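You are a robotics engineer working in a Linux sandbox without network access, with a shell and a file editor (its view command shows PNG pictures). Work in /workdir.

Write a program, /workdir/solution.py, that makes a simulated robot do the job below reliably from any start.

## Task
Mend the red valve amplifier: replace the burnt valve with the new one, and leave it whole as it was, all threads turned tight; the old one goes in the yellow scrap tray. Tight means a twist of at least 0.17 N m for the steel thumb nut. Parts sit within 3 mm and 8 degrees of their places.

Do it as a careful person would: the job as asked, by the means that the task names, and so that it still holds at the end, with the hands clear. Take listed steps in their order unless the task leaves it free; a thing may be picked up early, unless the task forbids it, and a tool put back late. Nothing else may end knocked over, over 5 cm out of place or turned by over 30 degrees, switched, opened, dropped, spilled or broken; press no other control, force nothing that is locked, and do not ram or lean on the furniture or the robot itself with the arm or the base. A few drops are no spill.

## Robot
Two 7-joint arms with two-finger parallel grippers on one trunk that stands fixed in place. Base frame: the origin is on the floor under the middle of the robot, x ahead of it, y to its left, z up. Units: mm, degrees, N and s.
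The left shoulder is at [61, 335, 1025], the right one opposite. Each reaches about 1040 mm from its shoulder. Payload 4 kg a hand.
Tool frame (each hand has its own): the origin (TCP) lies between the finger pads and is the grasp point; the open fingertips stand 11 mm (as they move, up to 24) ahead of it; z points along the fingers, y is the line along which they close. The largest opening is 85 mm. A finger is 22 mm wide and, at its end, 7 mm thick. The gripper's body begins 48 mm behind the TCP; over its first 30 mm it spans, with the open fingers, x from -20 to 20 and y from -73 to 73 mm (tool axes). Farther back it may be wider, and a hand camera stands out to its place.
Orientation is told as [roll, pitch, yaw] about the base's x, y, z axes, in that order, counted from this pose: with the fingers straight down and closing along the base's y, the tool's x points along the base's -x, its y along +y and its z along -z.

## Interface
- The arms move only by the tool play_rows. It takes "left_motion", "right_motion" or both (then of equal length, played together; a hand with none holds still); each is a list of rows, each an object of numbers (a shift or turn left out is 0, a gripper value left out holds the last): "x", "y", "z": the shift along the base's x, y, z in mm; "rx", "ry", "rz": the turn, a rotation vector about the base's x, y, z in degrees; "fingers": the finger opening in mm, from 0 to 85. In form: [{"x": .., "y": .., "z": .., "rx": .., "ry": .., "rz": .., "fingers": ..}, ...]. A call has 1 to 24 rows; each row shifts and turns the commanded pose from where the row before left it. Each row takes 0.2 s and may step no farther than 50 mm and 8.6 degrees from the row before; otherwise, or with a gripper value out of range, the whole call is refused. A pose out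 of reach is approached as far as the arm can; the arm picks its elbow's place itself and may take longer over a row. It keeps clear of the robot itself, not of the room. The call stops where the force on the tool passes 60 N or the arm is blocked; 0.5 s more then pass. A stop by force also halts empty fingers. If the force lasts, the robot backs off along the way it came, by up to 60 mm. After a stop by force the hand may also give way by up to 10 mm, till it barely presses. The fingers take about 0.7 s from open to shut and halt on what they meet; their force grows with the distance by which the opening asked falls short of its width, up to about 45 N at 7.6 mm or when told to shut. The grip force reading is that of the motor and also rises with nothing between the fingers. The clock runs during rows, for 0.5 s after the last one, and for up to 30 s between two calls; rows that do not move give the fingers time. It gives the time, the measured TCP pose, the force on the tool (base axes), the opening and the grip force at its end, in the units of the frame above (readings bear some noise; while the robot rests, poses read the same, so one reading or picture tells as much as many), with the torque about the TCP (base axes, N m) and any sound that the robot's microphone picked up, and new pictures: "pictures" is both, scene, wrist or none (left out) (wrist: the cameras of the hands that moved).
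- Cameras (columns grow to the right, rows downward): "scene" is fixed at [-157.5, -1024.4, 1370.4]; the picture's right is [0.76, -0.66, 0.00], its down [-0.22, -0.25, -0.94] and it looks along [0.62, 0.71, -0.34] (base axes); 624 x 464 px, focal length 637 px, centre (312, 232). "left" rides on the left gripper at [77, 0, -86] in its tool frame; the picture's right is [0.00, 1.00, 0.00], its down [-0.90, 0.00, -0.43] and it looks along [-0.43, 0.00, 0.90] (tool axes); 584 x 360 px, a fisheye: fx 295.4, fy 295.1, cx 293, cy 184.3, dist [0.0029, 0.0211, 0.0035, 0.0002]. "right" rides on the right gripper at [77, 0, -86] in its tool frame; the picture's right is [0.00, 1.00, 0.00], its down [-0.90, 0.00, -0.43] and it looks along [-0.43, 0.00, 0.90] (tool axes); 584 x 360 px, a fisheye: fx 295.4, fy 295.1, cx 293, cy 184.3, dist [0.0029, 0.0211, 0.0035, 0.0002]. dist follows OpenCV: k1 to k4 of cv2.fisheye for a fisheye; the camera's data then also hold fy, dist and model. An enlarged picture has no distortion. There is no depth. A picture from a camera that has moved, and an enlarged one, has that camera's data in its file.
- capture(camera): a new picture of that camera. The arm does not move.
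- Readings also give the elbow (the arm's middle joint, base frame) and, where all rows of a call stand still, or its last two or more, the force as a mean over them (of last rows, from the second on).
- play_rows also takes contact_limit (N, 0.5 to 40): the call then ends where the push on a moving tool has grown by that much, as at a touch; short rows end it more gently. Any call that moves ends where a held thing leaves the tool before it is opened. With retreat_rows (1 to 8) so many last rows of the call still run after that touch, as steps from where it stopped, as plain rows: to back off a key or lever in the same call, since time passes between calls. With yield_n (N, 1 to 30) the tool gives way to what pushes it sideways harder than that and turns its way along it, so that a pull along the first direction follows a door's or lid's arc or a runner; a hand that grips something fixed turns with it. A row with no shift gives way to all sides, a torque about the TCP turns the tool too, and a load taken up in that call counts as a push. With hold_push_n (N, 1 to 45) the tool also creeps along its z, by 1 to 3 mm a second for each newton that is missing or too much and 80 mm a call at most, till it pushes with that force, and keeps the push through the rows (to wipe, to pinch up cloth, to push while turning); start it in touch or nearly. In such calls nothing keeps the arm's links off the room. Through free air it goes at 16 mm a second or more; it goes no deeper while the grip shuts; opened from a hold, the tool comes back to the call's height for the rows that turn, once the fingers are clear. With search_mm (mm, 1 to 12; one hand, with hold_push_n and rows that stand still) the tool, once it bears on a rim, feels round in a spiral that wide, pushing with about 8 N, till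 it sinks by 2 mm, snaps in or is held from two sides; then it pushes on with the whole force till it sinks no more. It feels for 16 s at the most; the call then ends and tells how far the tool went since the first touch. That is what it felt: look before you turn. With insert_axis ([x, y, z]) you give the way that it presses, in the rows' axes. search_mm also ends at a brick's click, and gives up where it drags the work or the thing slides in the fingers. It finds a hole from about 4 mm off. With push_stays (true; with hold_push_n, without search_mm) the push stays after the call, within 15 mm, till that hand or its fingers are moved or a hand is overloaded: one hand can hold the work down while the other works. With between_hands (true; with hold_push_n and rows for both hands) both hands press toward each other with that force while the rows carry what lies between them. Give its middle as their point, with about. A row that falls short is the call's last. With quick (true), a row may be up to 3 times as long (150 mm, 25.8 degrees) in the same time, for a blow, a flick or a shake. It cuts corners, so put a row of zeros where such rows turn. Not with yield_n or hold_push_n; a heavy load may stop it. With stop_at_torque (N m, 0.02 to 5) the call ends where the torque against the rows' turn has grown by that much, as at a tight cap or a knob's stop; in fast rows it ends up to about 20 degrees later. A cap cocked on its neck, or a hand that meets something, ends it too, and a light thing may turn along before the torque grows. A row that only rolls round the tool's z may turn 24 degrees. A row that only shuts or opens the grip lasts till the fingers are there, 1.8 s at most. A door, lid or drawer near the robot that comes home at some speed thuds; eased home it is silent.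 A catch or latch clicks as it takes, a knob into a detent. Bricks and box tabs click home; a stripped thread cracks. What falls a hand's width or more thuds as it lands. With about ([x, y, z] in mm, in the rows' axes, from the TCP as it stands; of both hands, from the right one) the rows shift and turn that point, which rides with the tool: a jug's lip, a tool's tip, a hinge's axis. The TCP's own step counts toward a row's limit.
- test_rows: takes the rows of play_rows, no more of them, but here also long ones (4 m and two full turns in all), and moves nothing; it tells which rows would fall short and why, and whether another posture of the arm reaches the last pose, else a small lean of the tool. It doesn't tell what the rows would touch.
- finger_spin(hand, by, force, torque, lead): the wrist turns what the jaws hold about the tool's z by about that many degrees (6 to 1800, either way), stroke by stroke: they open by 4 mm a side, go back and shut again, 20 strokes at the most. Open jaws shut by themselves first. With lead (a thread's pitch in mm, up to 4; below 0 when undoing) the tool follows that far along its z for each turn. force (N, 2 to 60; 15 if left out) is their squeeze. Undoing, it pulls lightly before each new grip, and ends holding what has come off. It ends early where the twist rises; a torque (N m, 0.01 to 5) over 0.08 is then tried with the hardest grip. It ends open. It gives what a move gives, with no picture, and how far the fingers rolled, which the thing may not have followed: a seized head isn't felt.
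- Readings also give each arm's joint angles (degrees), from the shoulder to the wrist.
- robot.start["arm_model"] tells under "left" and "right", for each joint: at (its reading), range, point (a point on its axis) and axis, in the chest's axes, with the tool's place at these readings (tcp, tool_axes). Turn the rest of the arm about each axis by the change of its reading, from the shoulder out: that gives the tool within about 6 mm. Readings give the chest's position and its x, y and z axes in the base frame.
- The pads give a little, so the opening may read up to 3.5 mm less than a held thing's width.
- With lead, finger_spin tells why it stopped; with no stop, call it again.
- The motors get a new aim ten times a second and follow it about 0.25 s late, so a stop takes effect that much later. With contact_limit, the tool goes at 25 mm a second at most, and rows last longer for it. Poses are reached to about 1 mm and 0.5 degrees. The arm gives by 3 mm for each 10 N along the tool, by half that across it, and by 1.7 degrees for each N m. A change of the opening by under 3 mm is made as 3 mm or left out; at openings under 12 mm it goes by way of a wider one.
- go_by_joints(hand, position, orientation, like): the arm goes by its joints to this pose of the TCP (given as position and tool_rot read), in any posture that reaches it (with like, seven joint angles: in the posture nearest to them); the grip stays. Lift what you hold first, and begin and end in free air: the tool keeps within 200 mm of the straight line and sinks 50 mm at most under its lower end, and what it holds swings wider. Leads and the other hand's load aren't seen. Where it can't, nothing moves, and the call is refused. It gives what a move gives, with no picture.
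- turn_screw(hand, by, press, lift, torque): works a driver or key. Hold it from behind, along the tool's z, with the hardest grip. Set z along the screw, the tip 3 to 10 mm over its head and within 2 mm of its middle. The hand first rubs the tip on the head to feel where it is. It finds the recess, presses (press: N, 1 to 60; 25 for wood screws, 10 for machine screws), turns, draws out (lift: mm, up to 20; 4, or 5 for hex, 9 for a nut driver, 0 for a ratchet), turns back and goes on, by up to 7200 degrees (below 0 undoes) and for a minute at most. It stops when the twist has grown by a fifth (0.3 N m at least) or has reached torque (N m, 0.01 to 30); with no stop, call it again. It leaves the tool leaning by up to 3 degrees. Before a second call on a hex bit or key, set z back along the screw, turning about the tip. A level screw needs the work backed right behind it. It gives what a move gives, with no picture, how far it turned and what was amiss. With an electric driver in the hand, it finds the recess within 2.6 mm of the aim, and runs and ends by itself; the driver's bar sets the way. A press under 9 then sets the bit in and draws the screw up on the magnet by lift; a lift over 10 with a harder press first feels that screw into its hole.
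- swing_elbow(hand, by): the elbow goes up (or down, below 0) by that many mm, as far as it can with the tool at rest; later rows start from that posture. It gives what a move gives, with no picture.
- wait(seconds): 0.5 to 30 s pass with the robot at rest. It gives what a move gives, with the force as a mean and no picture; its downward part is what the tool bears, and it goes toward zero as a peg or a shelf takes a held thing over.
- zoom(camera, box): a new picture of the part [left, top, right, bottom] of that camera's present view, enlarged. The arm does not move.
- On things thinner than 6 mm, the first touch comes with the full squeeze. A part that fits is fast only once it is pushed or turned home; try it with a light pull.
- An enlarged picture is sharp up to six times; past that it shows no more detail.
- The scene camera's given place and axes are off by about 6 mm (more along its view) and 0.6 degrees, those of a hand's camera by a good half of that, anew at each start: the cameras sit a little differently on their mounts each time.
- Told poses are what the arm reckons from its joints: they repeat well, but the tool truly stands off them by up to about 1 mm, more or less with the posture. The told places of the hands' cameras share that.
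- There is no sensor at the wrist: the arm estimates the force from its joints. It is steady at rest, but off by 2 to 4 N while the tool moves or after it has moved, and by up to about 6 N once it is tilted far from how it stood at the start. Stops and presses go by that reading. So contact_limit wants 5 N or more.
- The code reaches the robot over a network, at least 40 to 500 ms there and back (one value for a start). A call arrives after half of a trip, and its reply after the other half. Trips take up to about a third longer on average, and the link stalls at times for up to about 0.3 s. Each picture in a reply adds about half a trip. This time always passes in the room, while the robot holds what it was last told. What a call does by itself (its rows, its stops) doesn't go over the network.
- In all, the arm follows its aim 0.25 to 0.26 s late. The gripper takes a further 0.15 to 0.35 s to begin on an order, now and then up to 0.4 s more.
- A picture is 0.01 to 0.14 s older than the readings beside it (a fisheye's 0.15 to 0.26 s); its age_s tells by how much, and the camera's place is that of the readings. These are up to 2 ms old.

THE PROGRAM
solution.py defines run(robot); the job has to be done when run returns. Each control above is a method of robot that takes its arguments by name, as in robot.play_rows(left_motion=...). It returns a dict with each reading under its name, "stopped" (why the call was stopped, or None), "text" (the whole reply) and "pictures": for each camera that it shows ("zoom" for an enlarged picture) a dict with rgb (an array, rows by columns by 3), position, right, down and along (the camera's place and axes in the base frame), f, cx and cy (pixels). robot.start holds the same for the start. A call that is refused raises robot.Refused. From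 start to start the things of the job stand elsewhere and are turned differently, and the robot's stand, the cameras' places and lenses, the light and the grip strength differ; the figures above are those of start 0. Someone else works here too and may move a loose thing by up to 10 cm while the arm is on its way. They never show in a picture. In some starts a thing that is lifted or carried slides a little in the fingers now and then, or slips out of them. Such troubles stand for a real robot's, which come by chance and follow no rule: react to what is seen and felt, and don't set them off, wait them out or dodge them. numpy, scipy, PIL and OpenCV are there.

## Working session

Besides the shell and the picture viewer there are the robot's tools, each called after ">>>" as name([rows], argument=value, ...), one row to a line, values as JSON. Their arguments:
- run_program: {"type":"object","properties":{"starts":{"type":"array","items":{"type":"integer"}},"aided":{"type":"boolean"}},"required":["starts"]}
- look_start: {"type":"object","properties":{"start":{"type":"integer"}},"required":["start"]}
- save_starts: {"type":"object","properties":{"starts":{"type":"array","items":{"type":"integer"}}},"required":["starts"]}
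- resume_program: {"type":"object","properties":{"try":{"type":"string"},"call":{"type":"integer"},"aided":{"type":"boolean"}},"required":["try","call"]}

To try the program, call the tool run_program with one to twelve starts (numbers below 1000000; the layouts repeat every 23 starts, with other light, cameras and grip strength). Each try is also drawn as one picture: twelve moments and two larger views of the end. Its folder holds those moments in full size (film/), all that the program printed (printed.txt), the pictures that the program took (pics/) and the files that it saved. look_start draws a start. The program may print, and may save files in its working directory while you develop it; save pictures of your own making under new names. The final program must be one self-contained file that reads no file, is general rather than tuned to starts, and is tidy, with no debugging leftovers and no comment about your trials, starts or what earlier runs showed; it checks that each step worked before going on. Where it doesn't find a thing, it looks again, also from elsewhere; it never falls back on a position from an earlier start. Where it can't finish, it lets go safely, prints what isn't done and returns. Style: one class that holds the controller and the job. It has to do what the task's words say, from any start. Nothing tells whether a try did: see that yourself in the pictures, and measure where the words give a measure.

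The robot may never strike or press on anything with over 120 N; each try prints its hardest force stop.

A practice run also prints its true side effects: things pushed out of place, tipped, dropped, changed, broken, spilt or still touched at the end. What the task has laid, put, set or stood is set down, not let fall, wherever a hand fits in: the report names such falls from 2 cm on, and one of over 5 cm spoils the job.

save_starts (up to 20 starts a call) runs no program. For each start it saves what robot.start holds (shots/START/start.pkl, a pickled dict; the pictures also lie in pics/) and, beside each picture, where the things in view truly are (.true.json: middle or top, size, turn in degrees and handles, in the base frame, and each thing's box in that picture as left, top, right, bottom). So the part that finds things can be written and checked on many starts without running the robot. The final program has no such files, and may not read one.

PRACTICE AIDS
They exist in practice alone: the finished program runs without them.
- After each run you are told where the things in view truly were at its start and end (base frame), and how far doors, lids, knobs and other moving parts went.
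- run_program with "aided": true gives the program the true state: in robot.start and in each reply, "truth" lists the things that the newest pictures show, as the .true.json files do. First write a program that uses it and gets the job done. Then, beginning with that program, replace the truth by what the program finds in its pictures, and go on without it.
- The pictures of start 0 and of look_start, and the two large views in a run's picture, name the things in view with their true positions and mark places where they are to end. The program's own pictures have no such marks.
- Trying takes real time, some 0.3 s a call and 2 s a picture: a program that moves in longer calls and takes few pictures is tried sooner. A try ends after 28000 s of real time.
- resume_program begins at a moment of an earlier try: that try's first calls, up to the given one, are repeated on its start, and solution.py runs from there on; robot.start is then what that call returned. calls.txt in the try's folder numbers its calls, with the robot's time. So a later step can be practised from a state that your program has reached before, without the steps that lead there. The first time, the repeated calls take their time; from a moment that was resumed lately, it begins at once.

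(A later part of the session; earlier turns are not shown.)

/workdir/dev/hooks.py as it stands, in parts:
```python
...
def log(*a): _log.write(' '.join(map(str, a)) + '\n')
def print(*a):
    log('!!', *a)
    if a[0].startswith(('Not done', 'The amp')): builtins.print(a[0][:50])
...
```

```bash
cd /workdir && sed -n 440,860p src/p4_job.py
```

```text
        if support < SURE:
            raise RuntimeError(f'the views of the {hand} hand do not agree')
        self.mounts[hand], self.doubts[hand] = self.mounts[hand] @ mount, np.zeros(6)
        for part in parts:
            part.pose = pose @ part.seat
        self.table = self.amplifier.pose[2, 3] - CHASSIS_HEIGHT

    def map_table(self, views):
        """Note where the table is bare and where cloth lies; gives the place that looks most like the tray."""
        self.ground = chart(middle(self.amplifier), 900, self.table, 5)
        near = norm(self.ground - middle(self.amplifier), axis=2) < 450
        bare, blue, yellow = np.zeros((3,) + near.shape, bool)
        for view in views:
            shown, bright, warm, golden = tints(view, self.ground)
            shown &= norm(self.ground - where(view.pose), axis=2) < 2 * (view.pose[2, 3] - self.table)
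            wood = shown & near & (bright > 70) & (abs(warm - .3) < .2) & (abs(golden - .5) < .4)
            bright, warm, golden = (values - np.median(values[wood]) for values in (np.log(bright + 5), warm, golden))
            bare |= shown & (bright > -.75) & (abs(warm) < .17) & (abs(golden + .05) < .3)
            blue |= shown & (bright > -1.2) & (warm + golden < -1.2)
            yellow |= shown & (bright > -.6) & (golden > .35) & (warm < 0)
        labels, _ = ndimage.label(ndimage.binary_opening(ndimage.median_filter(bare, 3), iterations=2))
        self.margins = 5 * ndimage.distance_transform_edt(labels == np.bincount(labels[labels > 0]).argmax())
        self.outline = cv2.convexHull(self.ground[self.margins > 0][:, :2].astype(np.float32))
        labels, count = ndimage.label(ndimage.binary_opening(blue & (self.margins == 0), iterations=2))
        self.cloths = [self.cloth(self.ground[labels == label][:, :2]) for label in range(1, count + 1)]
        yellowness = ndimage.gaussian_filter(1. * yellow, 10)
        return self.ground[np.unravel_index(np.argmax(yellowness), yellowness.shape)]

    def cloth(self, points):
        """A heap of cloth as a row of boxes over the points that it covers."""
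        strips = points[:, 1] // 30
        corners = [(points[strips == strip].min(0), points[strips == strip].max(0)) for strip in np.unique(strips)]
        solids = [Solid(*(low + high) / 2, *(high - low) / 2 + 6, 0, 65) for low, high in corners]
        return SimpleNamespace(kind=SimpleNamespace(solids=solids), pose=shift(z=self.table))

    def margin(self, points):
        """How far points lie inside the bare part of the table."""
        cells = np.round((points[..., :2] - self.ground[0, 0, :2]) / 5).astype(int).clip(0, len(self.margins) - 1)
        return self.margins[cells[..., 1], cells[..., 0]]

    def parking(self, thing, hands):
        """The aim of putting a thing on a free place of the table within reach of one of the hands."""
        kind = thing.kind
        if thing is self.holder:
            return Aim(thing.origin[None], hands, kind.grips)
        spots = self.ground[::7, ::7][self.margins[::7, ::7] > 30]
        spots = spots[self.reach(hands, spots) < 765]
        goals = (frame(position=spots)[:, None] @ kind.rests).reshape(-1, 4, 4)
        outline = body_points([part._replace(top=part.foot) for part in kind.solids])
        margin = self.margin(place(goals, outline)).min(1)
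        goals, margin = goals[margin > 25], margin[margin > 25]
        gap = self.gap(place(goals, outline), self.others(thing) + self.cloths).min(1)
        worth = np.minimum(gap, 100) / 40 + np.minimum(margin, 80) / 40 - norm(where(goals) - middle(thing), axis=1) / 250
        worth -= np.maximum(self.reach(hands, where(goals)) - 660, 0) / 50 + tilt(goals) / 20
        if kind is GUARD:
            worth -= abs(wrapped(heading(goals[:, :3, 0]) - heading(thing.pose[:3, 0]))) / 90
        return Aim(goals[gap > 25], self.hands, kind.grips, worth[gap > 25])

    # ------------------------------------------------------------ taking and putting

    def best_grasp(self, thing, aim):
        """The hand, the spin of a thing and the grip that take it best for an aim, or None."""
        kind, best, choice = thing.kind, -np.inf, None
        for hand in aim.hands:
            take = self.merit(hand, thing.pose @ kind.spins[:, None] @ aim.grips, kind)
            usable = np.flatnonzero(take.max(0) > -np.inf)
            pose, thing.pose = thing.pose, None
            put = self.merit(hand, aim.goals[:, None] @ aim.grips[usable], kind) + np.reshape(aim.worth, (-1, 1))
            thing.pose = pose
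            for index, total in zip(usable, take.max(0)[usable] + put.max(0, initial=-np.inf)):
                if total > best:
                    best, choice = total, (hand, kind.spins[take[:, index].argmax()], aim.grips[index])
        return choice

    def take(self, thing, aim):
        choice = self.best_grasp(thing, aim)
        if choice is None:
            raise RuntimeError(f'there is no way to take the {thing.name}')
        hand, spin, grip = choice
        self.grasp(thing, hand, thing.pose @ spin @ grip)
        if thing.kind is NUT and not self.loose():
            thing.seated = True
            raise RuntimeError(f'the {thing.name} is held by its thread')
        self.lift(thing, thing.pose @ spin)

    def grasp(self, thing, hand, pose):
        """Come down over a thing and shut the fingers on it."""
        self.use(hand)
        self.travel(shift(z=thing.kind.lift) @ pose)
        self.check(self.amplifier if thing.seated else thing, middle(thing))
        self.fingers(thing.kind.width + 12)
        self.descend(shift(z=35) @ pose, 8)
        self.settle(shift(z=35) @ pose)
        if self.descend(pose, 4) > 3:
            raise RuntimeError(f'the fingers met something on their way down to the {thing.name}')
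        self.fingers(0)
        if self.state[hand + '_width'] < thing.kind.width / 2:
            thing.seated = False
        if abs(self.state[hand + '_width'] - thing.kind.width) > 4:
            raise RuntimeError(f'the fingers missed the {thing.name}')

    def lift(self, thing, pose):
        """Lift the gripped thing from its pose."""
        tool = self.here()
        offset = place(inv(tool) @ pose, thing.kind.middle)[1]
        self.held, self.grip = thing, inv(pose) @ tool @ shift(y=offset)
        thing.origin, thing.seated, thing.hand = pose, False, self.hand
        self.glide(shift(z=24) @ tool, 4)
        self.glide(shift(z=thing.kind.lift) @ tool, 15)

    def best_goal(self, aim):
        """The goal of an aim that is best for the held thing; if need be, one where the fingers touch first."""
        for height in 0, 8:
            poses = shift(z=height) @ aim.goals @ self.grip
            merit = self.merit(self.hand, poses, self.held.kind) + aim.worth
            merit -= [norm(between(self.here(), pose)[3:]) / 360 for pose in poses]
            if merit.max(initial=-np.inf) > -np.inf:
                return aim.goals[merit.argmax()]
        raise RuntimeError(f'there is no way to put the {self.held.name} down')

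    def lower(self, aim, near=12):
        """Bring the held thing down onto the best goal of an aim; gives that goal."""
        thing = self.held
        for _ in range(3):
            goal = self.best_goal(aim)
            self.travel(shift(z=thing.kind.lift) @ goal @ self.grip)
            thing.origin = goal
            if not self.inspect():
                break
        self.settle(shift(z=thing.kind.lift) @ goal @ self.grip)
        base = self.base(place(goal, thing.kind.middle))
        if base:
            self.check(base, where(goal))
        self.touch_down(goal, near)
        return goal

    def touch_down(self, goal, near):
        """Bring the held thing straight down on a goal till it touches, and slowly from near above it."""
        if self.descend(shift(z=near) @ goal @ self.grip, 8) < 3:
            self.settle(shift(z=near) @ goal @ self.grip)
            self.descend(shift(z=-8) @ goal @ self.grip, 2.5)

    def too_high(self, goal):
        return middle(self.held)[2] - place(goal, self.held.kind.middle)[2]

    def feel_in(self, width):
        """Feel round with the held thing, which bears on a rim, till it sinks in."""
        self.play([{}] * 4, hold_push_n=8, search_mm=width, insert_axis=[0, 0, -1])

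    def release(self):
        kind, self.held = self.held.kind, None
        self.fingers(kind.width + 12)
        self.rise(kind.lift)

    def set_down(self, aim):
        goal = self.lower(aim)
        if self.too_high(goal) > 9 and self.attempt < 2:
            self.margins[norm(self.ground - where(goal), axis=2) < self.held.kind.size] = 0
            raise RuntimeError(f'something is in the way of the {self.held.name}')
        self.release()

    def fetch(self, thing, aim):
        """Have a thing in hand for an aim, making it easier to take first where that is needed."""
        if self.held is thing:
            return
        for _ in range(5):
            self.locate(thing, thing.hand)
            toppled = thing.kind is NUT and tilt(thing.pose) > 20
            if self.best_grasp(thing, aim) and not toppled or not self.make_way(thing, aim):
                break
        self.take(thing, aim)

    def make_way(self, thing, aim, moves=3):
        """Make the first of a few moves, of the holder or the thing itself, after which it can be taken for its aim."""
        shunts = [(thing, self.parking(thing, self.hands))]
        if thing is self.new and tilt(thing.pose) > 45:
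            goals = frame(position=where(headings(30) @ shift(x=30)) - self.holder.moved) @ self.holder.pose
            gap = self.gap(place(goals, body_points(HOLDER.solids)), self.others(self.holder) + self.cloths).min(1)
            shunts.insert(0, (self.holder, Aim(goals[gap > 4], self.hands, HOLDER.grips, gap[gap > 4] / 10)))
        for mover, shunt in shunts:
            home, helpful = mover.pose, []
            for index in self.dice.permutation(len(shunt.goals))[:600]:
                mover.pose = shunt.goals[index]
                if len(helpful) < 30 and self.best_grasp(thing, aim):
                    helpful.append(index)
            mover.pose = home
            shunt = shunt._replace(goals=shunt.goals[helpful], worth=shunt.worth[helpful])
            if helpful and self.best_grasp(mover, shunt):
                self.take(mover, shunt)
                self.set_down(shunt)
                mover.moved += (where(mover.pose) - where(home)) * [1, 1, 0]
                return True
        return helpful and moves > 1 and self.make_way(thing, shunt, moves - 1)

    def park(self, thing):
        """Put a thing on a free place of the table."""
        if self.held is not thing:
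            if thing.seated:
                self.locate(self.amplifier, focus=where(thing.seat))
            else:
                self.locate(thing, thing.hand)
                if self.base(middle(thing)) is None:
                    return
            self.take(thing, self.parking(thing, self.hands))
        self.set_down(self.parking(thing, [self.hand]))

    # ------------------------------------------------------------ the thumb nuts

    def nut_grasp(self, nut):
        """Look at a nut's stud; gives the hand and its pose, in the middle of a stroke, that turn the nut best."""
        def best(hands):
            poses = self.amplifier.pose @ nut.seat @ shift(z=THREAD) @ NUT.grips[:2]
            strokes = poses[:, None] @ turn('z', np.array([-STROKE, 0, STROKE]) / 2)
            ease = {(hand, index): self.ease(hand, strokes[index]).min() for hand in hands for index in range(2)}
            hand, index = max(ease, key=ease.get)
            return hand, poses[index]

        hand, _ = best([self.hand] if self.held else self.hands)
        self.locate(self.amplifier, hand, where(nut.seat))
        return best([hand])

    def centre(self, pose, sense):
        """Grip a nut from the two ends of a stroke by turns, so that the fingers draw the hand over its axis.

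        How far that is from the pose where the nut was seen corrects all later views of this hand."""
        for end in -sense, sense, -sense, sense:
            across = self.here()[:3, 1] * [1, 1, 0]
            drawn = frame(position=across * (across @ (where(self.here()) - where(pose))))
            pose, self.offsets[self.hand] = drawn @ pose, drawn @ self.offsets[self.hand]
            self.fingers(NUT.width + 8)
            self.settle(pose @ turn('z', end * STROKE / 2))
            self.fingers(0)

    def strokes(self, nut, sense, count):
        """Turn the gripped nut by so many strokes, from the end of one; sense 1 tightens."""
        onward = [{'rz': -sense * STROKE / 3, 'z': -sense * .25}] * 3
        back = [{key: -value for key, value in row.items()} for row in onward]
        stopped = self.play(([{'fingers': NUT.width + 8.}] + back + [{'fingers': 0.}] + onward) * count)
        nut.strokes -= sense * count
        if stopped or abs(self.state[self.hand + '_width'] - NUT.width) > 4:
            raise RuntimeError(f'the {nut.name} cannot be turned: {stopped}')

    def loose(self):
        """Whether what is gripped follows a light pull."""
        height = self.here()[2, 3]
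        self.play([{'z': 4.}, {}, {}])
        followed = self.here()[2, 3] - height > 1.5
        self.play([{'z': -4.}, {}])
        return followed

    def remove_nut(self, nut):
        if nut.seated:
            hand, pose = self.nut_grasp(nut)
            self.grasp(nut, hand, pose)
            self.centre(pose, -1)
            for _ in range(30):
                self.strokes(nut, -1, 3)
                if self.loose():
                    break
            else:
                raise RuntimeError(f'the {nut.name} does not come off')
            self.lift(nut, self.here() @ inv(NUT.grips[0]))
        self.park(nut)

    def fit_nut(self, nut):
        hand, pose = self.nut_grasp(nut)
        if nut.seated:
            self.grasp(nut, hand, pose)
        else:
            self.start_nut(nut, Aim((pose @ inv(NUT.grips[0]))[None], [hand], NUT.grips[:1]))
        self.centre(pose, 1)
        self.tighten(nut)
        self.rise(NUT.lift)

    def start_nut(self, nut, aim):
        """Set a nut on its stud, and keep it gripped till the thread holds it."""
        self.fetch(nut, aim)
        goal = self.lower(aim, 14)
        if not self.catches(nut):
            self.touch_down(goal, 14)
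            self.feel_in(3.5)
            if not self.catches(nut):
                raise RuntimeError(f'the {nut.name} missed its stud')
        self.held, nut.seated, nut.pose = None, True, self.amplifier.pose @ nut.seat

    def catches(self, nut):
        """Turn the held nut back a little and then onward; tells whether the thread has taken it."""
        pose = nut.pose
        self.glide(pose @ turn('z', 25) @ self.grip)
        self.glide(shift(z=-.7) @ pose @ turn('z', -25) @ self.grip)
        return not self.loose()

    def tighten(self, nut):
        """Give a nut as many strokes as took it off, then more till it has twice in a row borne the twist asked for."""
        end, firm = self.here(), 0
        self.strokes(nut, 1, max(nut.strokes, 0))
        for _ in range(20):
            self.strokes(nut, 1, 2)
            self.fingers(NUT.width + 8)
            self.settle(end @ turn('z', -STROKE))
            stopped = self.call('finger_spin', hand=self.hand, by=STROKE - 8, torque=TIGHT)['stopped']
            firm = firm + 1 if 'torque asked' in str(stopped) else 0
            self.settle(end)
            if firm == 2:
                return
        raise RuntimeError(f'the {nut.name} does not get tight')

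    # ------------------------------------------------------------ the valves and the guard

    def scrapped(self):
        """Whether the burnt valve is seen to lie in the tray."""
        self.locate(self.tray)
        if self.burnt.seated or self.held:
            return False
        self.locate(self.burnt)
        return self.base(middle(self.burnt)) is self.tray and middle(self.burnt)[2] < self.table + 26

    def scrap_valve(self):
        if self.scrapped():
            return
        aim = Aim(self.tray.pose @ shift(z=TRAY_FLOOR) @ lying(15.5, 39.5, 6), self.hands, VALVE.grips)
        if self.burnt.seated:
            self.locate(self.amplifier, self.nearest_hand(middle(self.tray)), where(SOCKET))
            self.take(self.burnt, aim)
        self.fetch(self.burnt, aim)
        self.set_down(aim)
        if not self.scrapped():
            raise RuntimeError('the burnt valve is not in the tray')

    def snapped(self):
        """Whether the new valve was heard to snap home, and not to come out since."""
        return 'snap' in self.heard.rpartition('pop')[2]

    def push_home(self, goal):
        if not self.snapped() and self.too_high(goal) < 16:
            self.play([{'z': -1.}] * 20, contact_limit=26)

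    def fit_valve(self):
        self.locate(self.amplifier, self.nearest_hand(middle(self.new)), where(SOCKET))
        aim = Aim(self.amplifier.pose @ SOCKET @ VALVE.spins, self.hands, VALVE.grips)
        self.fetch(self.new, aim)
        self.heard = ''
        goal = self.lower(aim, 20)
        if self.too_high(goal) < 9.5:
            self.push_home(goal)
        if not self.snapped():
            self.feel_in(5)
            self.push_home(goal)
        if not self.snapped():
            raise RuntimeError('the new valve did not go home')
        self.release()
        if not self.snapped():
            raise RuntimeError('the new valve came out again')
        self.new.seated, self.new.pose = True, self.amplifier.pose @ SOCKET

    def fit_guard(self):
        if self.held is None:
            self.locate(self.amplifier, self.guard.hand)
        aim = Aim(self.amplifier.pose[None], self.hands, GUARD.grips)
        self.fetch(self.guard, aim)
        goal = self.lower(aim, 24)
        if 5 < self.too_high(goal) < 20:
            self.feel_in(4)
        if self.too_high(goal) > 8:
            raise RuntimeError('the guard missed its studs')
        self.release()
        self.locate(self.guard, self.hand)
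        holes = [where(nut.seat) for nut in self.nuts]
        if norm(place(self.guard.pose, holes) - place(goal, holes), axis=1).max() > 7:
            raise RuntimeError('the guard does not sit on its studs')
        self.guard.seated = True

    # ------------------------------------------------------------ the job

    def recover(self, start_over):
        """Get clear after a mishap; a thing in hand is kept unless the step is to start over."""
        if self.hand is None:
            return
        if self.held is None:
            self.fingers(min(self.state[self.hand + '_width'] + 12, 85))
        self.rise(self.held.kind.lift if self.held else 50)
        if self.held and (start_over or self.held is self.holder):
            self.park(self.held)

    def persist(self, step, *arguments):
        for self.attempt in range(9):
            try:
                if self.attempt:
                    self.recover(self.attempt % 3 == 0)
                step(*arguments)
                return True
            except (RuntimeError, ValueError, self.robot.Refused) as mishap:
                print(f'{mishap}')
        return False

    def steps(self):
        return [('look over the table', self.survey),
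                *((f'take off the {nut.name}', self.remove_nut, nut) for nut in self.nuts),
                ('take off the guard', self.park, self.guard),
                ('lay the burnt valve in the tray', self.scrap_valve),
                ('fit the new valve', self.fit_valve),
                ('put the guard back', self.fit_guard),
                *((f'screw the {nut.name} tight', self.fit_nut, nut) for nut in self.nuts)]

    def finish(self):
        if self.held:
            self.park(self.held)
        if self.hand:
            self.travel(self.rest(self.hand))

    def run(self):
        steps = self.steps()
        while steps and self.persist(*steps[0][1:]):
            steps.pop(0)
        self.persist(self.finish)
        print('Not done: ' + '; '.join(step[0] for step in steps) if steps else 'The amplifier is mended.')


def run(robot):
    Repair(robot).run()
```

```bash
cd /workdir && cat dev/hooks.py; cat dev/extra.py; cat dev/dropper.py; cat dev/off.py; cat dev/edit.py; cat dev/bench.py
```

```text
# ================= dev hooks
import pickle, time, builtins, traceback, os
np.set_printoptions(precision=1, suppress=True, linewidth=200)
_log = open('log.txt', 'a', buffering=1)
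def log(*a): _log.write(' '.join(map(str, a)) + '\n')
def print(*a):
    log('!!', *a)
    if a[0].startswith(('Not done', 'The amp')): builtins.print(a[0][:50])
NAMES = {'amplifier': 'red valve amplifier', 'guard': 'black valve guard', 'right thumb nut': 'steel thumb nut', 'left thumb nut': 'steel thumb nut', 'burnt valve': 'burnt valve', 'new valve': 'new valve', 'valve holder': 'wooden valve holder', 'scrap tray': 'yellow scrap tray'}
CENTRE = {'amplifier': (0, 29, 3), 'guard': (0, 0, 44), 'valve holder': (0, 0, 12.5), 'scrap tray': (0, 0, 15)}
class Dev(Repair):
    calls = 0; npic = 0; events = []
    def error(s, thing):
        if thing.pose is None: return None
        c = place(thing.pose, CENTRE.get(thing.name, thing.kind.middle))
        T = [t for t in s.state.get('truth') or [] if t['name'] == NAMES.get(thing.name) and 'centre' in t]
        if not T: return c
        t = min(T, key=lambda t: norm(c - t['centre']))
        return f"at {c} err {c - t['centre']} yaw {heading(thing.pose[:3, 0]):.1f}/{t['yaw']} tilt {tilt(thing.pose):.1f}/{t['tilt']}"
    def call(s, control, **a):
        before = s.state[(s.hand or 'left') + '_joint angles']
        try: r = super().call(control, **a)
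        finally:
            s.calls += 1
            if s.state.get('stopped') and control not in ('zoom', 'capture', 'finger_spin'): log('    stop', s.state['stopped'].split(';')[0].replace('the force on the tool changed by as much as was asked', 'touch')[8:120], where(s.here()), s.state[s.hand + '_contact_force'], s.state['time_s'])
        if r.get('heard'): log('    heard', r['heard'], s.state['time_s'])
        if control == 'finger_spin': s.tw.append(f"{'S' if r['stopped'] else '-'}{r['fingers rolled']:.0f}")
        if control == 'go_by_joints': log('    jump', np.round(before), np.round(s.state[s.hand + '_joint angles']))
        return r
    def picture(s, *a):
        v = super().picture(*a); v.n = s.npic; s.npic += 1
        os.makedirs('v', exist_ok=True)
        p = dict(v.lens); p['rgb'] = cv2.imencode('.png', p['rgb'])[1]
        pickle.dump(dict(pic=p, pose=v.pose, tool=s.here(), hand=s.hand, width=s.state[s.hand + '_width'], truth=s.state.get('truth'), held=s.held and s.held.name, grip=s.grip,
                         things={t.name: (t.pose, t.seated) for t in s.things}), open(f'v/{v.n}.pkl', 'wb'))
        return v
    def fitted(s, *a, **k):
        r = super().fitted(*a, **k); s.fits.append(round(float(r[0]), 2)); return r
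    fits = []
    def spot(s, thing, views, centre, radius):
        t = time.process_time(); r = super().spot(thing, views, centre, radius)
        log(f'  spot {thing.name} r{radius} {s.hand} views', [v.n for v in views], r, s.fits if len(s.fits) < 6 else sorted(s.fits)[:-5:-1], s.error(thing), f'cpu {time.process_time() - t:.1f}'); s.fits = []
        return r
    def inspect(s):
        g = s.grip
        before = s.held.pose; r = super().inspect(); after = s.held.pose
        s.held.pose = before; e0 = s.error(s.held); s.held.pose = after
        log('  inspect', s.held.name, 'view', s.npic - 1, s.fits[::5] + [max(s.fits)], 'change', between(inv(g), inv(s.grip)), '\n     was', e0, '\n     now', s.error(s.held)); s.fits = []; return r
    def calibrate(s, hand, target):
        super().calibrate(hand, target); log('  calibrate', hand, between(frame(), s.mounts[hand]), s.error(s.guard))
    def take(s, thing, aim):
        t = time.process_time(); r = super().best_grasp(thing, aim)
        if r: g = r[2]; log('  grasp', thing.name, r[0], 'lean', round(180 - tilt(g)), 'camera', 'top' if g[2, 0] > 0 else 'below', 'h', round(place(g, [0, 0, 16])[2]), 'tool lean', round(180 - tilt(thing.pose @ r[1] @ g)), f'cpu {time.process_time() - t:.1f}')
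        super().take(thing, aim)
    def make_way(s, thing, aim, *a):
        t = time.process_time(); log('  make way for', thing.name, len(aim.goals), *a); r = super().make_way(thing, aim, *a); log(f'  made way {r} cpu {time.process_time() - t:.1f}'); return r
    def centre(s, pose, sense):
        o = where(s.offsets[s.hand]); super().centre(pose, sense); log('  centre', s.hand, where(s.offsets[s.hand]) - o, 'total', where(s.offsets[s.hand]), 'F', s.state[s.hand + '_contact_force'], 'at', where(s.here()))
    def catches(s, nut):
        r = super().catches(nut); log('  catches', r, where(nut.pose), s.state[s.hand + '_contact_force']); return r
    def jump(s, goal):
        r = super().jump(goal)
        if not r: log('    jump refused', where(s.here()), where(goal), np.round(s.state[s.hand + '_joint angles']))
        return r
    def check(s, thing, target):
        try: super().check(thing, target)
        finally: log('  check', thing.name, 'view', s.npic - 1, s.fits, s.error(thing)); s.fits = []
    def lower(s, *a, **k):
        r = super().lower(*a, **k); log('  lowered', s.held.name, round(s.too_high(r), 1), where(r), 'joints', np.round(s.state[s.hand + '_joint angles']), 't', s.state['time_s']); return r
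    def feel_in(s, w):
        a = s.here(); t = s.state['time_s']; super().feel_in(w); log('  felt', between(a, s.here()), 'F', s.state[s.hand + '_contact_force'], 'dt', round(s.state['time_s'] - t))
    def lift(s, thing, pose):
        log('  lift', thing.name, s.hand, 'strokes', thing.strokes, 'width', s.state[s.hand + '_width'], 'force', s.state[s.hand + '_grasp_force'], 'joints', np.round(s.state[s.hand + '_joint angles']), 't', s.state['time_s']); super().lift(thing, pose)
    def release(s):
        log('  release', s.held.name, middle(s.held), 'F', s.state[s.hand + '_contact_force']); super().release()
    def tighten(s, nut):
        s.tw = []
        try: super().tighten(nut)
        finally: log('  tighten', ' '.join(s.tw), 'z', round(s.here()[2, 3], 1)); s.tw = None
        s.picture(middle(nut), 40); log('  tight', s.error(nut))
    def persist(s, step, *a):
        s.fits = []
        log(f"== {step.__name__} {[t.name for t in a]} t {s.state['time_s']} cpu {time.process_time():.0f} wall {time.time() - s.t0:.0f}")
        s.save(step.__name__)
        return super().persist(step, *a)
    def save(s, tag):
        d = {k: v for k, v in s.__dict__.items() if k not in ('robot', 'state', 'lenses')}
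        pickle.dump(dict(d, time=s.state['time_s'], lenses={h: dict(l) for h, l in s.lenses.items()}, shoulders=s.shoulders, kinds=None,
                         things=[dict(vars(t), kind=None) for t in s.things], cloths=[(c.pose, [tuple(p) for p in c.kind.solids]) for c in s.cloths], **{k: None for k in ('amplifier', 'guard', 'nuts', 'burnt', 'new', 'holder', 'tray', 'held')}), open(f'state{s.stepno}.pkl', 'wb'))
        s.stepno += 1
    stepno = 0
    def restore(s, path):
        d = pickle.load(open(path, 'rb'))
        for k in ('mounts', 'hands', 'hand', 'table', 'ground', 'margins', 'outline', 'lenses', 'cameras', 'stepno', 'offsets', 'doubts'): setattr(s, k, d.get(k))
        s.doubts = s.doubts or {h: np.zeros(6) for h in HANDS}
        s.cloths = [SimpleNamespace(pose=p, kind=SimpleNamespace(solids=[Solid(*x) for x in c])) for p, c in d['cloths']]
        for k, t in enumerate(d['things']):
            vars(s.things[k]).update({a: b for a, b in t.items() if a != 'kind'})
    def steps(s): return super().steps()[s.stepno:LAST]
def run(robot):
    if RESUME:
        d = pickle.load(open(RESUME, 'rb')); robot.start.setdefault('pictures', {}).update(d['lenses'])
        if 'arm_model' not in robot.start: robot.start['arm_model'] = {h: {'point': [0, d['shoulders'][h] - robot.start['chest position']]} for h in HANDS}
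    j = Dev(robot); j.t0 = time.time()
    if RESUME: j.restore(RESUME)
    try: j.run()
    except Exception: log('!! CRASH', traceback.format_exc()); builtins.print('CRASH')
    log('end', j.state['time_s'], 'wall', round(time.time() - j.t0))
SALT = 0; DROPS = {'remove_nut': (1, 1), 'fit_nut': (1, 2)}
class Dropper(Dev):
    def __init__(s, robot):
        super().__init__(robot); s.rng = np.random.default_rng(int(robot.start['pictures']['left']['rgb'].sum()) + SALT)
    def persist(s, step, *a):
        p, n = DROPS.get(step.__name__, (0, 0)); s.budget = n * (s.rng.random() < p); s.stepname = step.__name__
        return super().persist(step, *a)
    def travel(s, goal):
        if s.held and s.budget > 0 and s.held is not s.holder and (s.held.kind is not NUT or tilt(s.held.pose) < 5):
            rows = s.way(goal)
            if rows:
                s.budget -= 1; rows = rows + [{}] * 3
                moving = [k for k, r in enumerate(rows) if r and norm([r[c] for c in 'xyz']) > 1] or [0]
                k = max(int(s.rng.choice(moving)) - 1, 0); first = max(k - 15, 0)
                s.play(rows[:first]); log('  DROP', s.held.name, k, 'of', len(rows))
                s.play(rows[first:k] + [dict(rows[k], fingers=s.held.kind.width + 12.)] + rows[k + 1:k + 3])
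                log('  dropped about', middle(s.held)); s.fingers(0)
        super().travel(goal)
Dev = Dropper
def _steps(s):
    st = Repair.steps(s); k = int(s.rng.integers(2)); return [st[0], st[1 + k], st[7 + k]]
Dropper.steps = _steps
class Dropper(Dev):
    def __init__(s, robot):
        super().__init__(robot); s.rng = np.random.default_rng(int(robot.start['pictures']['left']['rgb'].sum()) + SALT)
    def persist(s, step, *a):
        p, n = DROPS.get(step.__name__, (0, 0)); s.budget = n * (s.rng.random() < p); s.stepname = step.__name__
        return super().persist(step, *a)
    def travel(s, goal):
        if s.held and s.budget > 0 and s.held is not s.holder and (s.held.kind is not NUT or tilt(s.held.pose) < 5):
            rows = s.way(goal)
            if rows:
                s.budget -= 1; rows = rows + [{}] * 3
                moving = [k for k, r in enumerate(rows) if r and norm([r[c] for c in 'xyz']) > 1] or [0]
                k = max(int(s.rng.choice(moving)) - 1, 0); first = max(k - 15, 0)
                s.play(rows[:first]); log('  DROP', s.held.name, k, 'of', len(rows))
                s.play(rows[first:k] + [dict(rows[k], fingers=s.held.kind.width + 12.)] + rows[k + 1:k + 3])
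                log('  dropped about', middle(s.held)); s.fingers(0)
        super().travel(goal)
Dev = Dropper
"""offline helpers: rebuild a Repair from saved views"""
import sys, pickle, types, glob, os, time
import numpy as np, cv2
src = ''.join(open(f'/workdir/src/{n}.py').read() for n in ('p0_head', 'p1_geometry', 'p2_parts', 'p3_vision', 'p4_job'))
exec(compile(src, '/workdir/solution.py', 'exec'))
np.set_printoptions(precision=2, suppress=True, linewidth=200)
def load(run, n):
    d = pickle.load(open(f'/workdir/runs/{run}/v/{n}.pkl', 'rb'))
    d['pic']['rgb'] = cv2.imdecode(d['pic']['rgb'], 1)
    sp = hand_spheres(d['width'])
    v = as_view(d['pic'], inv(camera_pose(d['pic'])) @ d['pose'], np.c_[place(d['tool'], sp[:, :3]), sp[:, 3]]); v.d = d; v.n = n
    return v
class Fake:
    Refused = KeyError
    def __init__(s, n=0): s.start = pickle.load(open(f'/workdir/shots/{n}/start.pkl', 'rb'))
def job(run, step, view=None):
    j = Repair(Fake()); d = pickle.load(open(f'/workdir/runs/{run}/state{step}.pkl', 'rb'))
    for k, v in d.items():
        if v is not None and k not in ('things', 'time', 'cloths'): setattr(j, k, v)
    j.doubts = {h: np.zeros(6) for h in HANDS}; j.hand = j.hand or 'left'
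    j.cloths = [SimpleNamespace(pose=p, kind=SimpleNamespace(solids=[Solid(*x) for x in c])) for p, c in d.get('cloths', [])]
    for k, t in enumerate(d['things']):
        if t['name'] == 'cloth': j.cloths.append(SimpleNamespace(pose=t['pose'], kind=SimpleNamespace(solids=[Solid(*p) for p in t['kind']])))
        else: vars(j.things[k]).update({a: b for a, b in t.items() if a != 'kind'})
    if view is not None:
        for t in j.things:
            if t.name != 'cloth': t.pose, t.seated = view.d['things'][t.name]
    return j
def truth(v, name): return [t for t in v.d['truth'] or [] if name in t['name']]
def draw(v, items, gamma=.7):
    im = (255 * (v.image[..., ::-1] / 255) ** gamma).astype(np.uint8).copy()
    for solids, pose, col in items:
        _, p, _ = sight(v, solids, pose, [])
        for u in image_of(v, p): cv2.circle(im, (int(u[0]), int(u[1])), 1, col, -1)
    c = np.zeros((584, 584, 3), np.uint8); c[:im.shape[0], :im.shape[1]] = im[:584, :584]
    cv2.putText(c, str(v.n), (4, 16), 0, .55, (0, 255, 255), 1)
    return c
def montage(ims, cols, scale=1):
    ims = [cv2.resize(i, None, fx=scale, fy=scale, interpolation=cv2.INTER_AREA) for i in ims]
    while len(ims) % cols: ims.append(0 * ims[0])
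    cv2.imwrite('/tmp/m.png', np.vstack([np.hstack(ims[i:i + cols]) for i in range(0, len(ims), cols)]))
def sub(path, pairs):
    s = open('/workdir/' + path).read()
    for a, b in pairs:
        assert s.count(a) == 1, (s.count(a), a)
        s = s.replace(a, b)
    open('/workdir/' + path, 'w').write(s)
def span(path, a, b, new):
    s = open('/workdir/' + path).read()
    i = s.index(a); j = s.index(b, i)
    open('/workdir/' + path, 'w').write(s[:i] + new + s[j:])
"""bench.py NAME [RUNGLOB]: re-run spot from scratch on saved views"""
exec(open('/workdir/dev/off.py').read())
import re
TN={'new valve':'new valve','burnt valve':'burnt valve','right thumb nut':'thumb nut','left thumb nut':'thumb nut','guard':'guard','valve holder':'holder','scrap tray':'tray','amplifier':'amplifier'}
def cases(name, pattern='02[125]_start*', most=3):
    for d in sorted(glob.glob('/workdir/runs/'+pattern)):
        R=os.path.basename(d); n=0
        if not os.path.exists(d+'/state1.pkl') or not os.path.exists(d+'/v'): continue
        for l in open(d+'/log.txt'):
            m=re.match(r'  spot (.*) r(\d+) (\w+) views \[(\d+), (\d+)\]',l)
            if m and name in m[1] and n<most:
                n+=1; yield R,m[1],int(m[2]),m[3],(int(m[4]),int(m[5]))
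def setup(R,name,hand,ids):
    vs=[load(R,n) for n in ids]; j=job(R,1,vs[0]); j.hand=hand
    if hasattr(j,'doubts'): j.doubts={h:(0,)*6 for h in HANDS}
    thing=next(t for t in j.things if t.name==name)
    return j,thing,vs
if __name__=='__main__':
    out=[]; t0=time.time(); rng=np.random.default_rng(0)
    for R,name,r,hand,ids in cases(sys.argv[1],*sys.argv[2:3]):
        j,thing,vs=setup(R,name,hand,ids)
        T=[t for t in truth(vs[1],TN[name])]
        if not T: continue
        c=np.array([t.get('centre') or t['top'] for t in T]); 
        if thing.pose is not None: c=c[np.argsort(norm(c-middle(thing),axis=1))]
        c=c[0]
        if not all(inside(v,image_of(v,c),60) for v in vs): continue
        if name not in ('guard','burnt valve') and 'nut' not in name: thing.pose=None
        else: thing.pose=shift(2000,0,0)@thing.pose
        thing.origin=None
        sup=[]; f=j.fitted; j.fitted=lambda *a,**k:(lambda r:(sup.append((r[0],norm((place(r[1],thing.kind.middle)-c)[:2]))),r)[1])(f(*a,**k))
        ok=j.spot(thing,vs,c+[*rng.uniform(-.5,.5,2)*r,0],r)
        e=norm((middle(thing)-c)[:2]) if ok else 99
        good=max([s for s,d in sup if d<8],default=0); bad=max([s for s,d in sup if d>=8],default=0)
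        out.append((ok and e<8,good,bad,e,r))
        if not(ok and e<8) or bad>.5: print(R,name,r,ids,ok,round(e,1),round(good,2),round(bad,2))
    o=np.array(out,float); k=o[:,0]>0
    print(len(o),'ok',k.sum(),'good pct',np.percentile(o[k,1],[0,10,50]),'bad pct',np.percentile(o[:,2],[50,90,100]),'err',np.percentile(o[k,3],[50,90]),'cpu',round((time.time()-t0)/len(o),1))
```

```bash
cd /workdir && cat > dev/nutbench.py <<'EOF'
exec(open('/workdir/dev/off.py').read())
import re
rows=[]
for d in sorted(glob.glob('/workdir/runs/'+sys.argv[1])):
    R=os.path.basename(d)
    if not os.path.exists(d+'/v'): continue
    for l in open(d+'/log.txt'):
        m=re.match(r'  spot (.*nut) r(\d+) (\w+) views \[(\d+), (\d+)\] (\w+) \[([^\]]*)\] at \[([^\]]*)\] err \[([^\]]*)\] yaw (\S+) tilt (\S+)',l)
        if m: rows.append((R,m[1],int(m[2]),m[3],int(m[4]),m[6],max(map(float,m[7].split(','))),norm(np.array(m[9].split(),float)),m[10],m[11]))
for r in rows:
    if r[6]<.8 and r[5]=='True' or (r[7]>4 and r[5]=='True'): print(*[round(x,2) if isinstance(x,float) else x for x in r])
print(len(rows))
EOF
python dev/nutbench.py '0[23][0-9]_start*' | cut -c1-140 | head -120
```

```text
022_start12 right thumb nut 25 right 83 True 0.89 4.34 -59.4/-26.0 0.1/0
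028_start109 left thumb nut 130 left 35 True 0.72 1.24 -0.5/-58.0 180.0/180
028_start109 left thumb nut 25 left 37 True 0.76 0.7 -1.2/-58.0 180.0/180
028_start109 left thumb nut 25 left 39 True 0.77 0.78 -1.5/-58.0 180.0/180
028_start109 left thumb nut 25 left 41 True 0.78 1.03 -2.0/-58.0 180.0/180
028_start109 left thumb nut 25 left 43 True 0.78 1.36 -2.3/-58.0 180.0/180
028_start109 left thumb nut 25 left 45 True 0.78 1.24 -3.2/-58.0 180.0/180
028_start109 left thumb nut 25 left 47 True 0.79 1.2 -3.3/-58.0 180.0/180
028_start109 left thumb nut 25 left 49 True 0.76 1.21 -3.9/-58.0 180.0/180
028_start109 left thumb nut 25 left 51 True 0.78 1.2 -4.0/-58.0 180.0/180
028_start85 right thumb nut 130 right 76 True 0.75 0.59 -179.4/78.0 180.0/180
028_start85 right thumb nut 25 right 78 True 0.78 0.91 -179.2/78.0 180.0/180
028_start85 right thumb nut 25 right 80 True 0.77 0.62 -178.3/78.0 180.0/180
028_start85 right thumb nut 25 right 82 True 0.76 0.83 -177.8/78.0 180.0/180
028_start85 right thumb nut 25 right 86 True 0.79 0.86 -177.6/78.0 180.0/180
028_start85 right thumb nut 25 right 88 True 0.78 0.7 -178.4/78.0 180.0/180
028_start85 right thumb nut 25 right 90 True 0.77 0.82 -177.9/78.0 180.0/180
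028_start85 right thumb nut 25 right 94 True 0.78 0.81 -178.0/78.0 180.0/180
028_start85 right thumb nut 25 right 96 True 0.77 0.81 -177.4/78.0 180.0/180
028_start85 right thumb nut 25 right 98 True 0.76 0.72 -177.9/78.0 180.0/180
028_start85 right thumb nut 25 right 104 True 0.78 0.88 -178.1/78.0 180.0/180
028_start85 right thumb nut 25 right 106 True 0.77 1.66 -178.1/78.0 180.0/180
028_start85 right thumb nut 25 right 110 True 0.75 0.97 -179.3/78.0 180.0/180
028_start85 right thumb nut 25 right 112 True 0.77 0.91 -179.4/78.0 180.0/180
028_start85 right thumb nut 25 right 114 True 0.79 0.94 -178.8/78.0 180.0/180
028_start85 right thumb nut 25 right 118 True 0.75 1.01 -179.6/78.0 180.0/180
028_start85 right thumb nut 25 right 120 True 0.77 1.07 -178.6/78.0 180.0/180
028_start85 right thumb nut 25 right 122 True 0.77 0.82 179.6/78.0 180.0/180
028_start85 right thumb nut 25 right 128 True 0.79 0.85 179.6/78.0 180.0/180
028_start85 right thumb nut 25 right 130 True 0.78 0.99 -179.6/78.0 180.0/180
028_start85 right thumb nut 25 right 134 True 0.78 0.94 -178.8/78.0 180.0/180
028_start85 right thumb nut 25 right 136 True 0.77 1.01 -179.5/78.0 180.0/180
028_start85 right thumb nut 25 right 138 True 0.78 1.24 -178.2/78.0 180.0/180
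028_start92 right thumb nut 25 right 72 True 0.79 0.6 179.9/-83.0 180.0/180
028_start92 right thumb nut 25 right 74 True 0.79 0.72 177.7/-83.0 180.0/180
028_start92 right thumb nut 25 right 76 True 0.78 0.66 177.0/-83.0 180.0/180
028_start92 right thumb nut 25 right 80 True 0.77 0.77 176.3/-83.0 180.0/180
028_start92 right thumb nut 25 right 82 True 0.77 0.58 176.1/-83.0 180.0/180
028_start92 right thumb nut 25 right 84 True 0.77 0.58 176.0/-83.0 180.0/180
028_start92 right thumb nut 25 right 88 True 0.75 0.73 175.7/-83.0 180.0/180
028_start92 right thumb nut 25 right 90 True 0.79 0.65 175.4/-83.0 180.0/180
028_start92 right thumb nut 25 right 92 True 0.76 0.65 175.2/-83.0 180.0/180
028_start92 right thumb nut 25 right 96 True 0.77 0.95 175.4/-83.0 180.0/180
028_start92 right thumb nut 25 right 98 True 0.79 1.12 174.9/-83.0 180.0/180
028_start92 right thumb nut 25 right 100 True 0.77 0.81 175.2/-83.0 180.0/180
028_start92 right thumb nut 25 right 104 True 0.76 0.64 175.1/-83.0 180.0/180
028_start92 right thumb nut 25 right 106 True 0.76 0.73 175.6/-83.0 180.0/180
028_start92 right thumb nut 25 right 108 True 0.77 0.86 175.3/-83.0 180.0/180
028_start92 right thumb nut 25 right 112 True 0.77 0.78 175.6/-83.0 180.0/180
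028_start92 right thumb nut 25 right 114 True 0.77 0.65 176.5/-83.0 180.0/180
028_start92 right thumb nut 25 right 116 True 0.75 0.73 176.6/-83.0 180.0/180
028_start92 right thumb nut 25 right 120 True 0.79 1.17 176.2/-83.0 180.0/180
028_start92 right thumb nut 25 right 122 True 0.77 0.65 175.8/-83.0 180.0/180
028_start92 right thumb nut 25 right 124 True 0.77 1.0 176.1/-83.0 180.0/180
028_start92 right thumb nut 25 right 128 True 0.77 1.07 176.9/-83.0 180.0/180
028_start92 right thumb nut 25 right 130 True 0.74 0.94 176.7/-83.0 180.0/180
028_start92 right thumb nut 25 right 132 True 0.77 0.81 176.8/-83.0 180.0/180
029_start85 right thumb nut 130 right 4 True 0.71 1.1 0.6/78.0 180.0/180
029_start85 right thumb nut 25 right 6 True 0.77 0.57 0.2/78.0 180.0/180
029_start85 right thumb nut 25 right 11 True 0.79 0.52 77.8/81.0 180.0/180
030_start123 left thumb nut 130 right 48 True 0.51 321.87 74.0/-131.0 50.0/90
032_start138 right thumb nut 130 right 31 True 0.73 1.31 179.1/-126.0 180.0/180
032_start138 right thumb nut 25 right 33 True 0.79 0.55 -179.7/-126.0 180.0/180
032_start138 right thumb nut 25 right 37 True 0.78 0.86 -178.9/-126.0 180.0/180
032_start138 right thumb nut 130 right 48 True 0.73 0.73 179.5/-116.0 180.0/180
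032_start138 right thumb nut 25 right 50 True 0.76 0.17 180.0/-116.0 180.0/180
032_start139 right thumb nut 25 right 29 True 0.64 5.53 -2.0/-179.0 90.0/90
032_start139 right thumb nut 130 right 52 True 0.73 1.14 -1.4/-88.0 180.0/180
032_start139 right thumb nut 25 right 54 True 0.78 0.64 -0.4/-88.0 180.0/180
032_start140 left thumb nut 130 left 31 True 0.66 7.6 -179.7/-42.0 0.0/0
032_start140 left thumb nut 130 left 51 True 0.77 0.68 -57.4/-25.0 50.0/50
032_start140 left thumb nut 25 left 53 True 0.76 0.6 -57.5/-25.0 50.0/50
032_start140 left thumb nut 25 left 57 True 0.78 0.75 -57.4/-25.0 50.0/50
032_start140 left thumb nut 25 left 61 True 0.72 0.95 -57.5/-25.0 50.0/50
032_start141 left thumb nut 25 left 44 True 0.52 44.31 -101.6/-131.0 90.0/90
032_start141 left thumb nut 130 left 54 True 0.51 97.84 165.2/-131.0 90.0/90
032_start141 left thumb nut 25 left 56 True 0.57 88.38 163.8/-131.0 90.0/90
032_start141 left thumb nut 130 left 63 True 0.52 0.81 138.1/-131.0 90.0/90
032_start141 left thumb nut 130 right 72 True 0.75 1.92 179.9/-167.0 180.0/180
032_start141 left thumb nut 25 right 74 True 0.76 1.71 179.9/-167.0 180.0/180
032_start141 left thumb nut 130 left 95 True 0.82 143.97 167.0/169.0 90.0/0
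032_start141 left thumb nut 25 left 119 True 0.63 100.45 160.8/169.0 90.0/0
032_start141 left thumb nut 25 left 123 True 0.61 96.79 164.4/169.0 90.0/0
032_start141 left thumb nut 130 right 148 True 0.58 300.65 -22.2/-105.0 90.0/0
032_start142 right thumb nut 25 right 42 True 0.79 0.73 -0.8/65.0 180.0/180
032_start142 right thumb nut 25 right 55 True 0.61 85.76 -34.5/-87.0 90.0/180
032_start142 right thumb nut 25 right 59 True 0.6 85.35 -26.8/-87.0 90.0/180
032_start142 right thumb nut 25 right 63 True 0.56 88.23 163.6/-87.0 90.0/180
032_start142 right thumb nut 25 right 67 True 0.63 89.68 166.4/-87.0 90.0/180
032_start142 right thumb nut 25 right 71 True 0.58 86.09 -18.2/-87.0 90.0/180
032_start142 right thumb nut 25 right 75 True 0.62 85.42 -26.7/-87.0 90.0/180
032_start142 right thumb nut 25 right 79 True 0.66 87.13 -32.3/-87.0 90.0/180
032_start143 left thumb nut 130 left 44 True 0.79 0.86 0.6/82.0 180.0/180
032_start143 left thumb nut 25 left 60 True 0.53 121.48 -35.2/-37.0 90.0/180
032_start143 left thumb nut 25 left 64 True 0.54 121.47 -32.3/-37.0 90.0/180
032_start143 left thumb nut 130 left 70 True 0.77 1.22 179.4/-37.0 180.0/180
032_start143 left thumb nut 25 left 72 True 0.73 1.31 179.6/-37.0 180.0/180
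032_start146 right thumb nut 25 right 42 True 0.55 5.11 -18.0/-8.0 90.0/90
032_start146 right thumb nut 25 right 46 True 0.57 5.33 -16.0/-8.0 90.0/90
032_start146 right thumb nut 25 right 50 True 0.58 5.9 -13.9/-8.0 90.0/90
032_start146 right thumb nut 25 right 54 True 0.77 0.78 82.1/-8.0 90.0/90
032_start146 right thumb nut 25 right 59 True 0.54 7.73 -28.6/-109.0 90.0/90
032_start146 right thumb nut 130 right 81 True 0.59 0.57 157.1/67.0 90.0/90
032_start148 right thumb nut 130 right 28 True 0.56 7.16 -178.5/-60.0 0.0/0
032_start148 right thumb nut 25 right 45 True 0.75 1.32 179.3/135.0 180.0/180
032_start149 right thumb nut 25 right 42 True 0.78 0.24 178.9/-29.0 180.0/180
032_start151 left thumb nut 25 left 29 True 0.6 91.27 -35.6/-40.0 90.0/0
032_start151 left thumb nut 25 left 33 True 0.56 117.85 -24.3/-40.0 90.0/0
032_start154 left thumb nut 25 left 29 True 0.78 0.55 177.9/-132.0 180.0/180
032_start154 left thumb nut 25 left 33 True 0.76 0.71 177.4/-132.0 180.0/180
379
```

```bash
cd /workdir && cat > /tmp/sup.py <<'EOF'
import glob,re,numpy as np,collections
D=collections.defaultdict(list)
for d in glob.glob('/workdir/runs/02[5-8]_start*/log.txt'):
    for l in open(d):
        m=re.match(r'  spot (.*) r(\d+) (\w+) views \[(\d+), (\d+)\] True \[([^\]]*)\]',l)
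        if m: D[m[1].replace('left ','').replace('right ',''),int(m[2])].append(max(map(float,m[6].split(','))))
for k,v in sorted(D.items()): print(k,len(v),np.percentile(v,[0,2,10,50]).round(2))
EOF
python /tmp/sup.py
```

```text
('amplifier', 25) 353 [0.63 0.71 0.78 0.88]
('amplifier', 130) 43 [0.5  0.51 0.54 0.8 ]
('burnt valve', 25) 32 [0.79 0.8  0.82 0.84]
('guard', 25) 88 [0.66 0.74 0.85 0.9 ]
('guard', 130) 1 [0.89 0.89 0.89 0.89]
('new valve', 25) 82 [0.51 0.67 0.77 0.82]
('new valve', 130) 36 [0.51 0.57 0.67 0.72]
('scrap tray', 25) 100 [0.72 0.72 0.74 0.79]
('scrap tray', 130) 33 [0.55 0.57 0.69 0.73]
('thumb nut', 25) 143 [0.74 0.75 0.77 0.87]
('thumb nut', 130) 5 [0.72 0.72 0.73 0.83]
('valve holder', 25) 35 [0.78 0.82 0.97 0.98]
('valve holder', 90) 74 [0.76 0.79 0.94 0.98]
('valve holder', 130) 89 [0.5  0.8  0.93 0.97]
```

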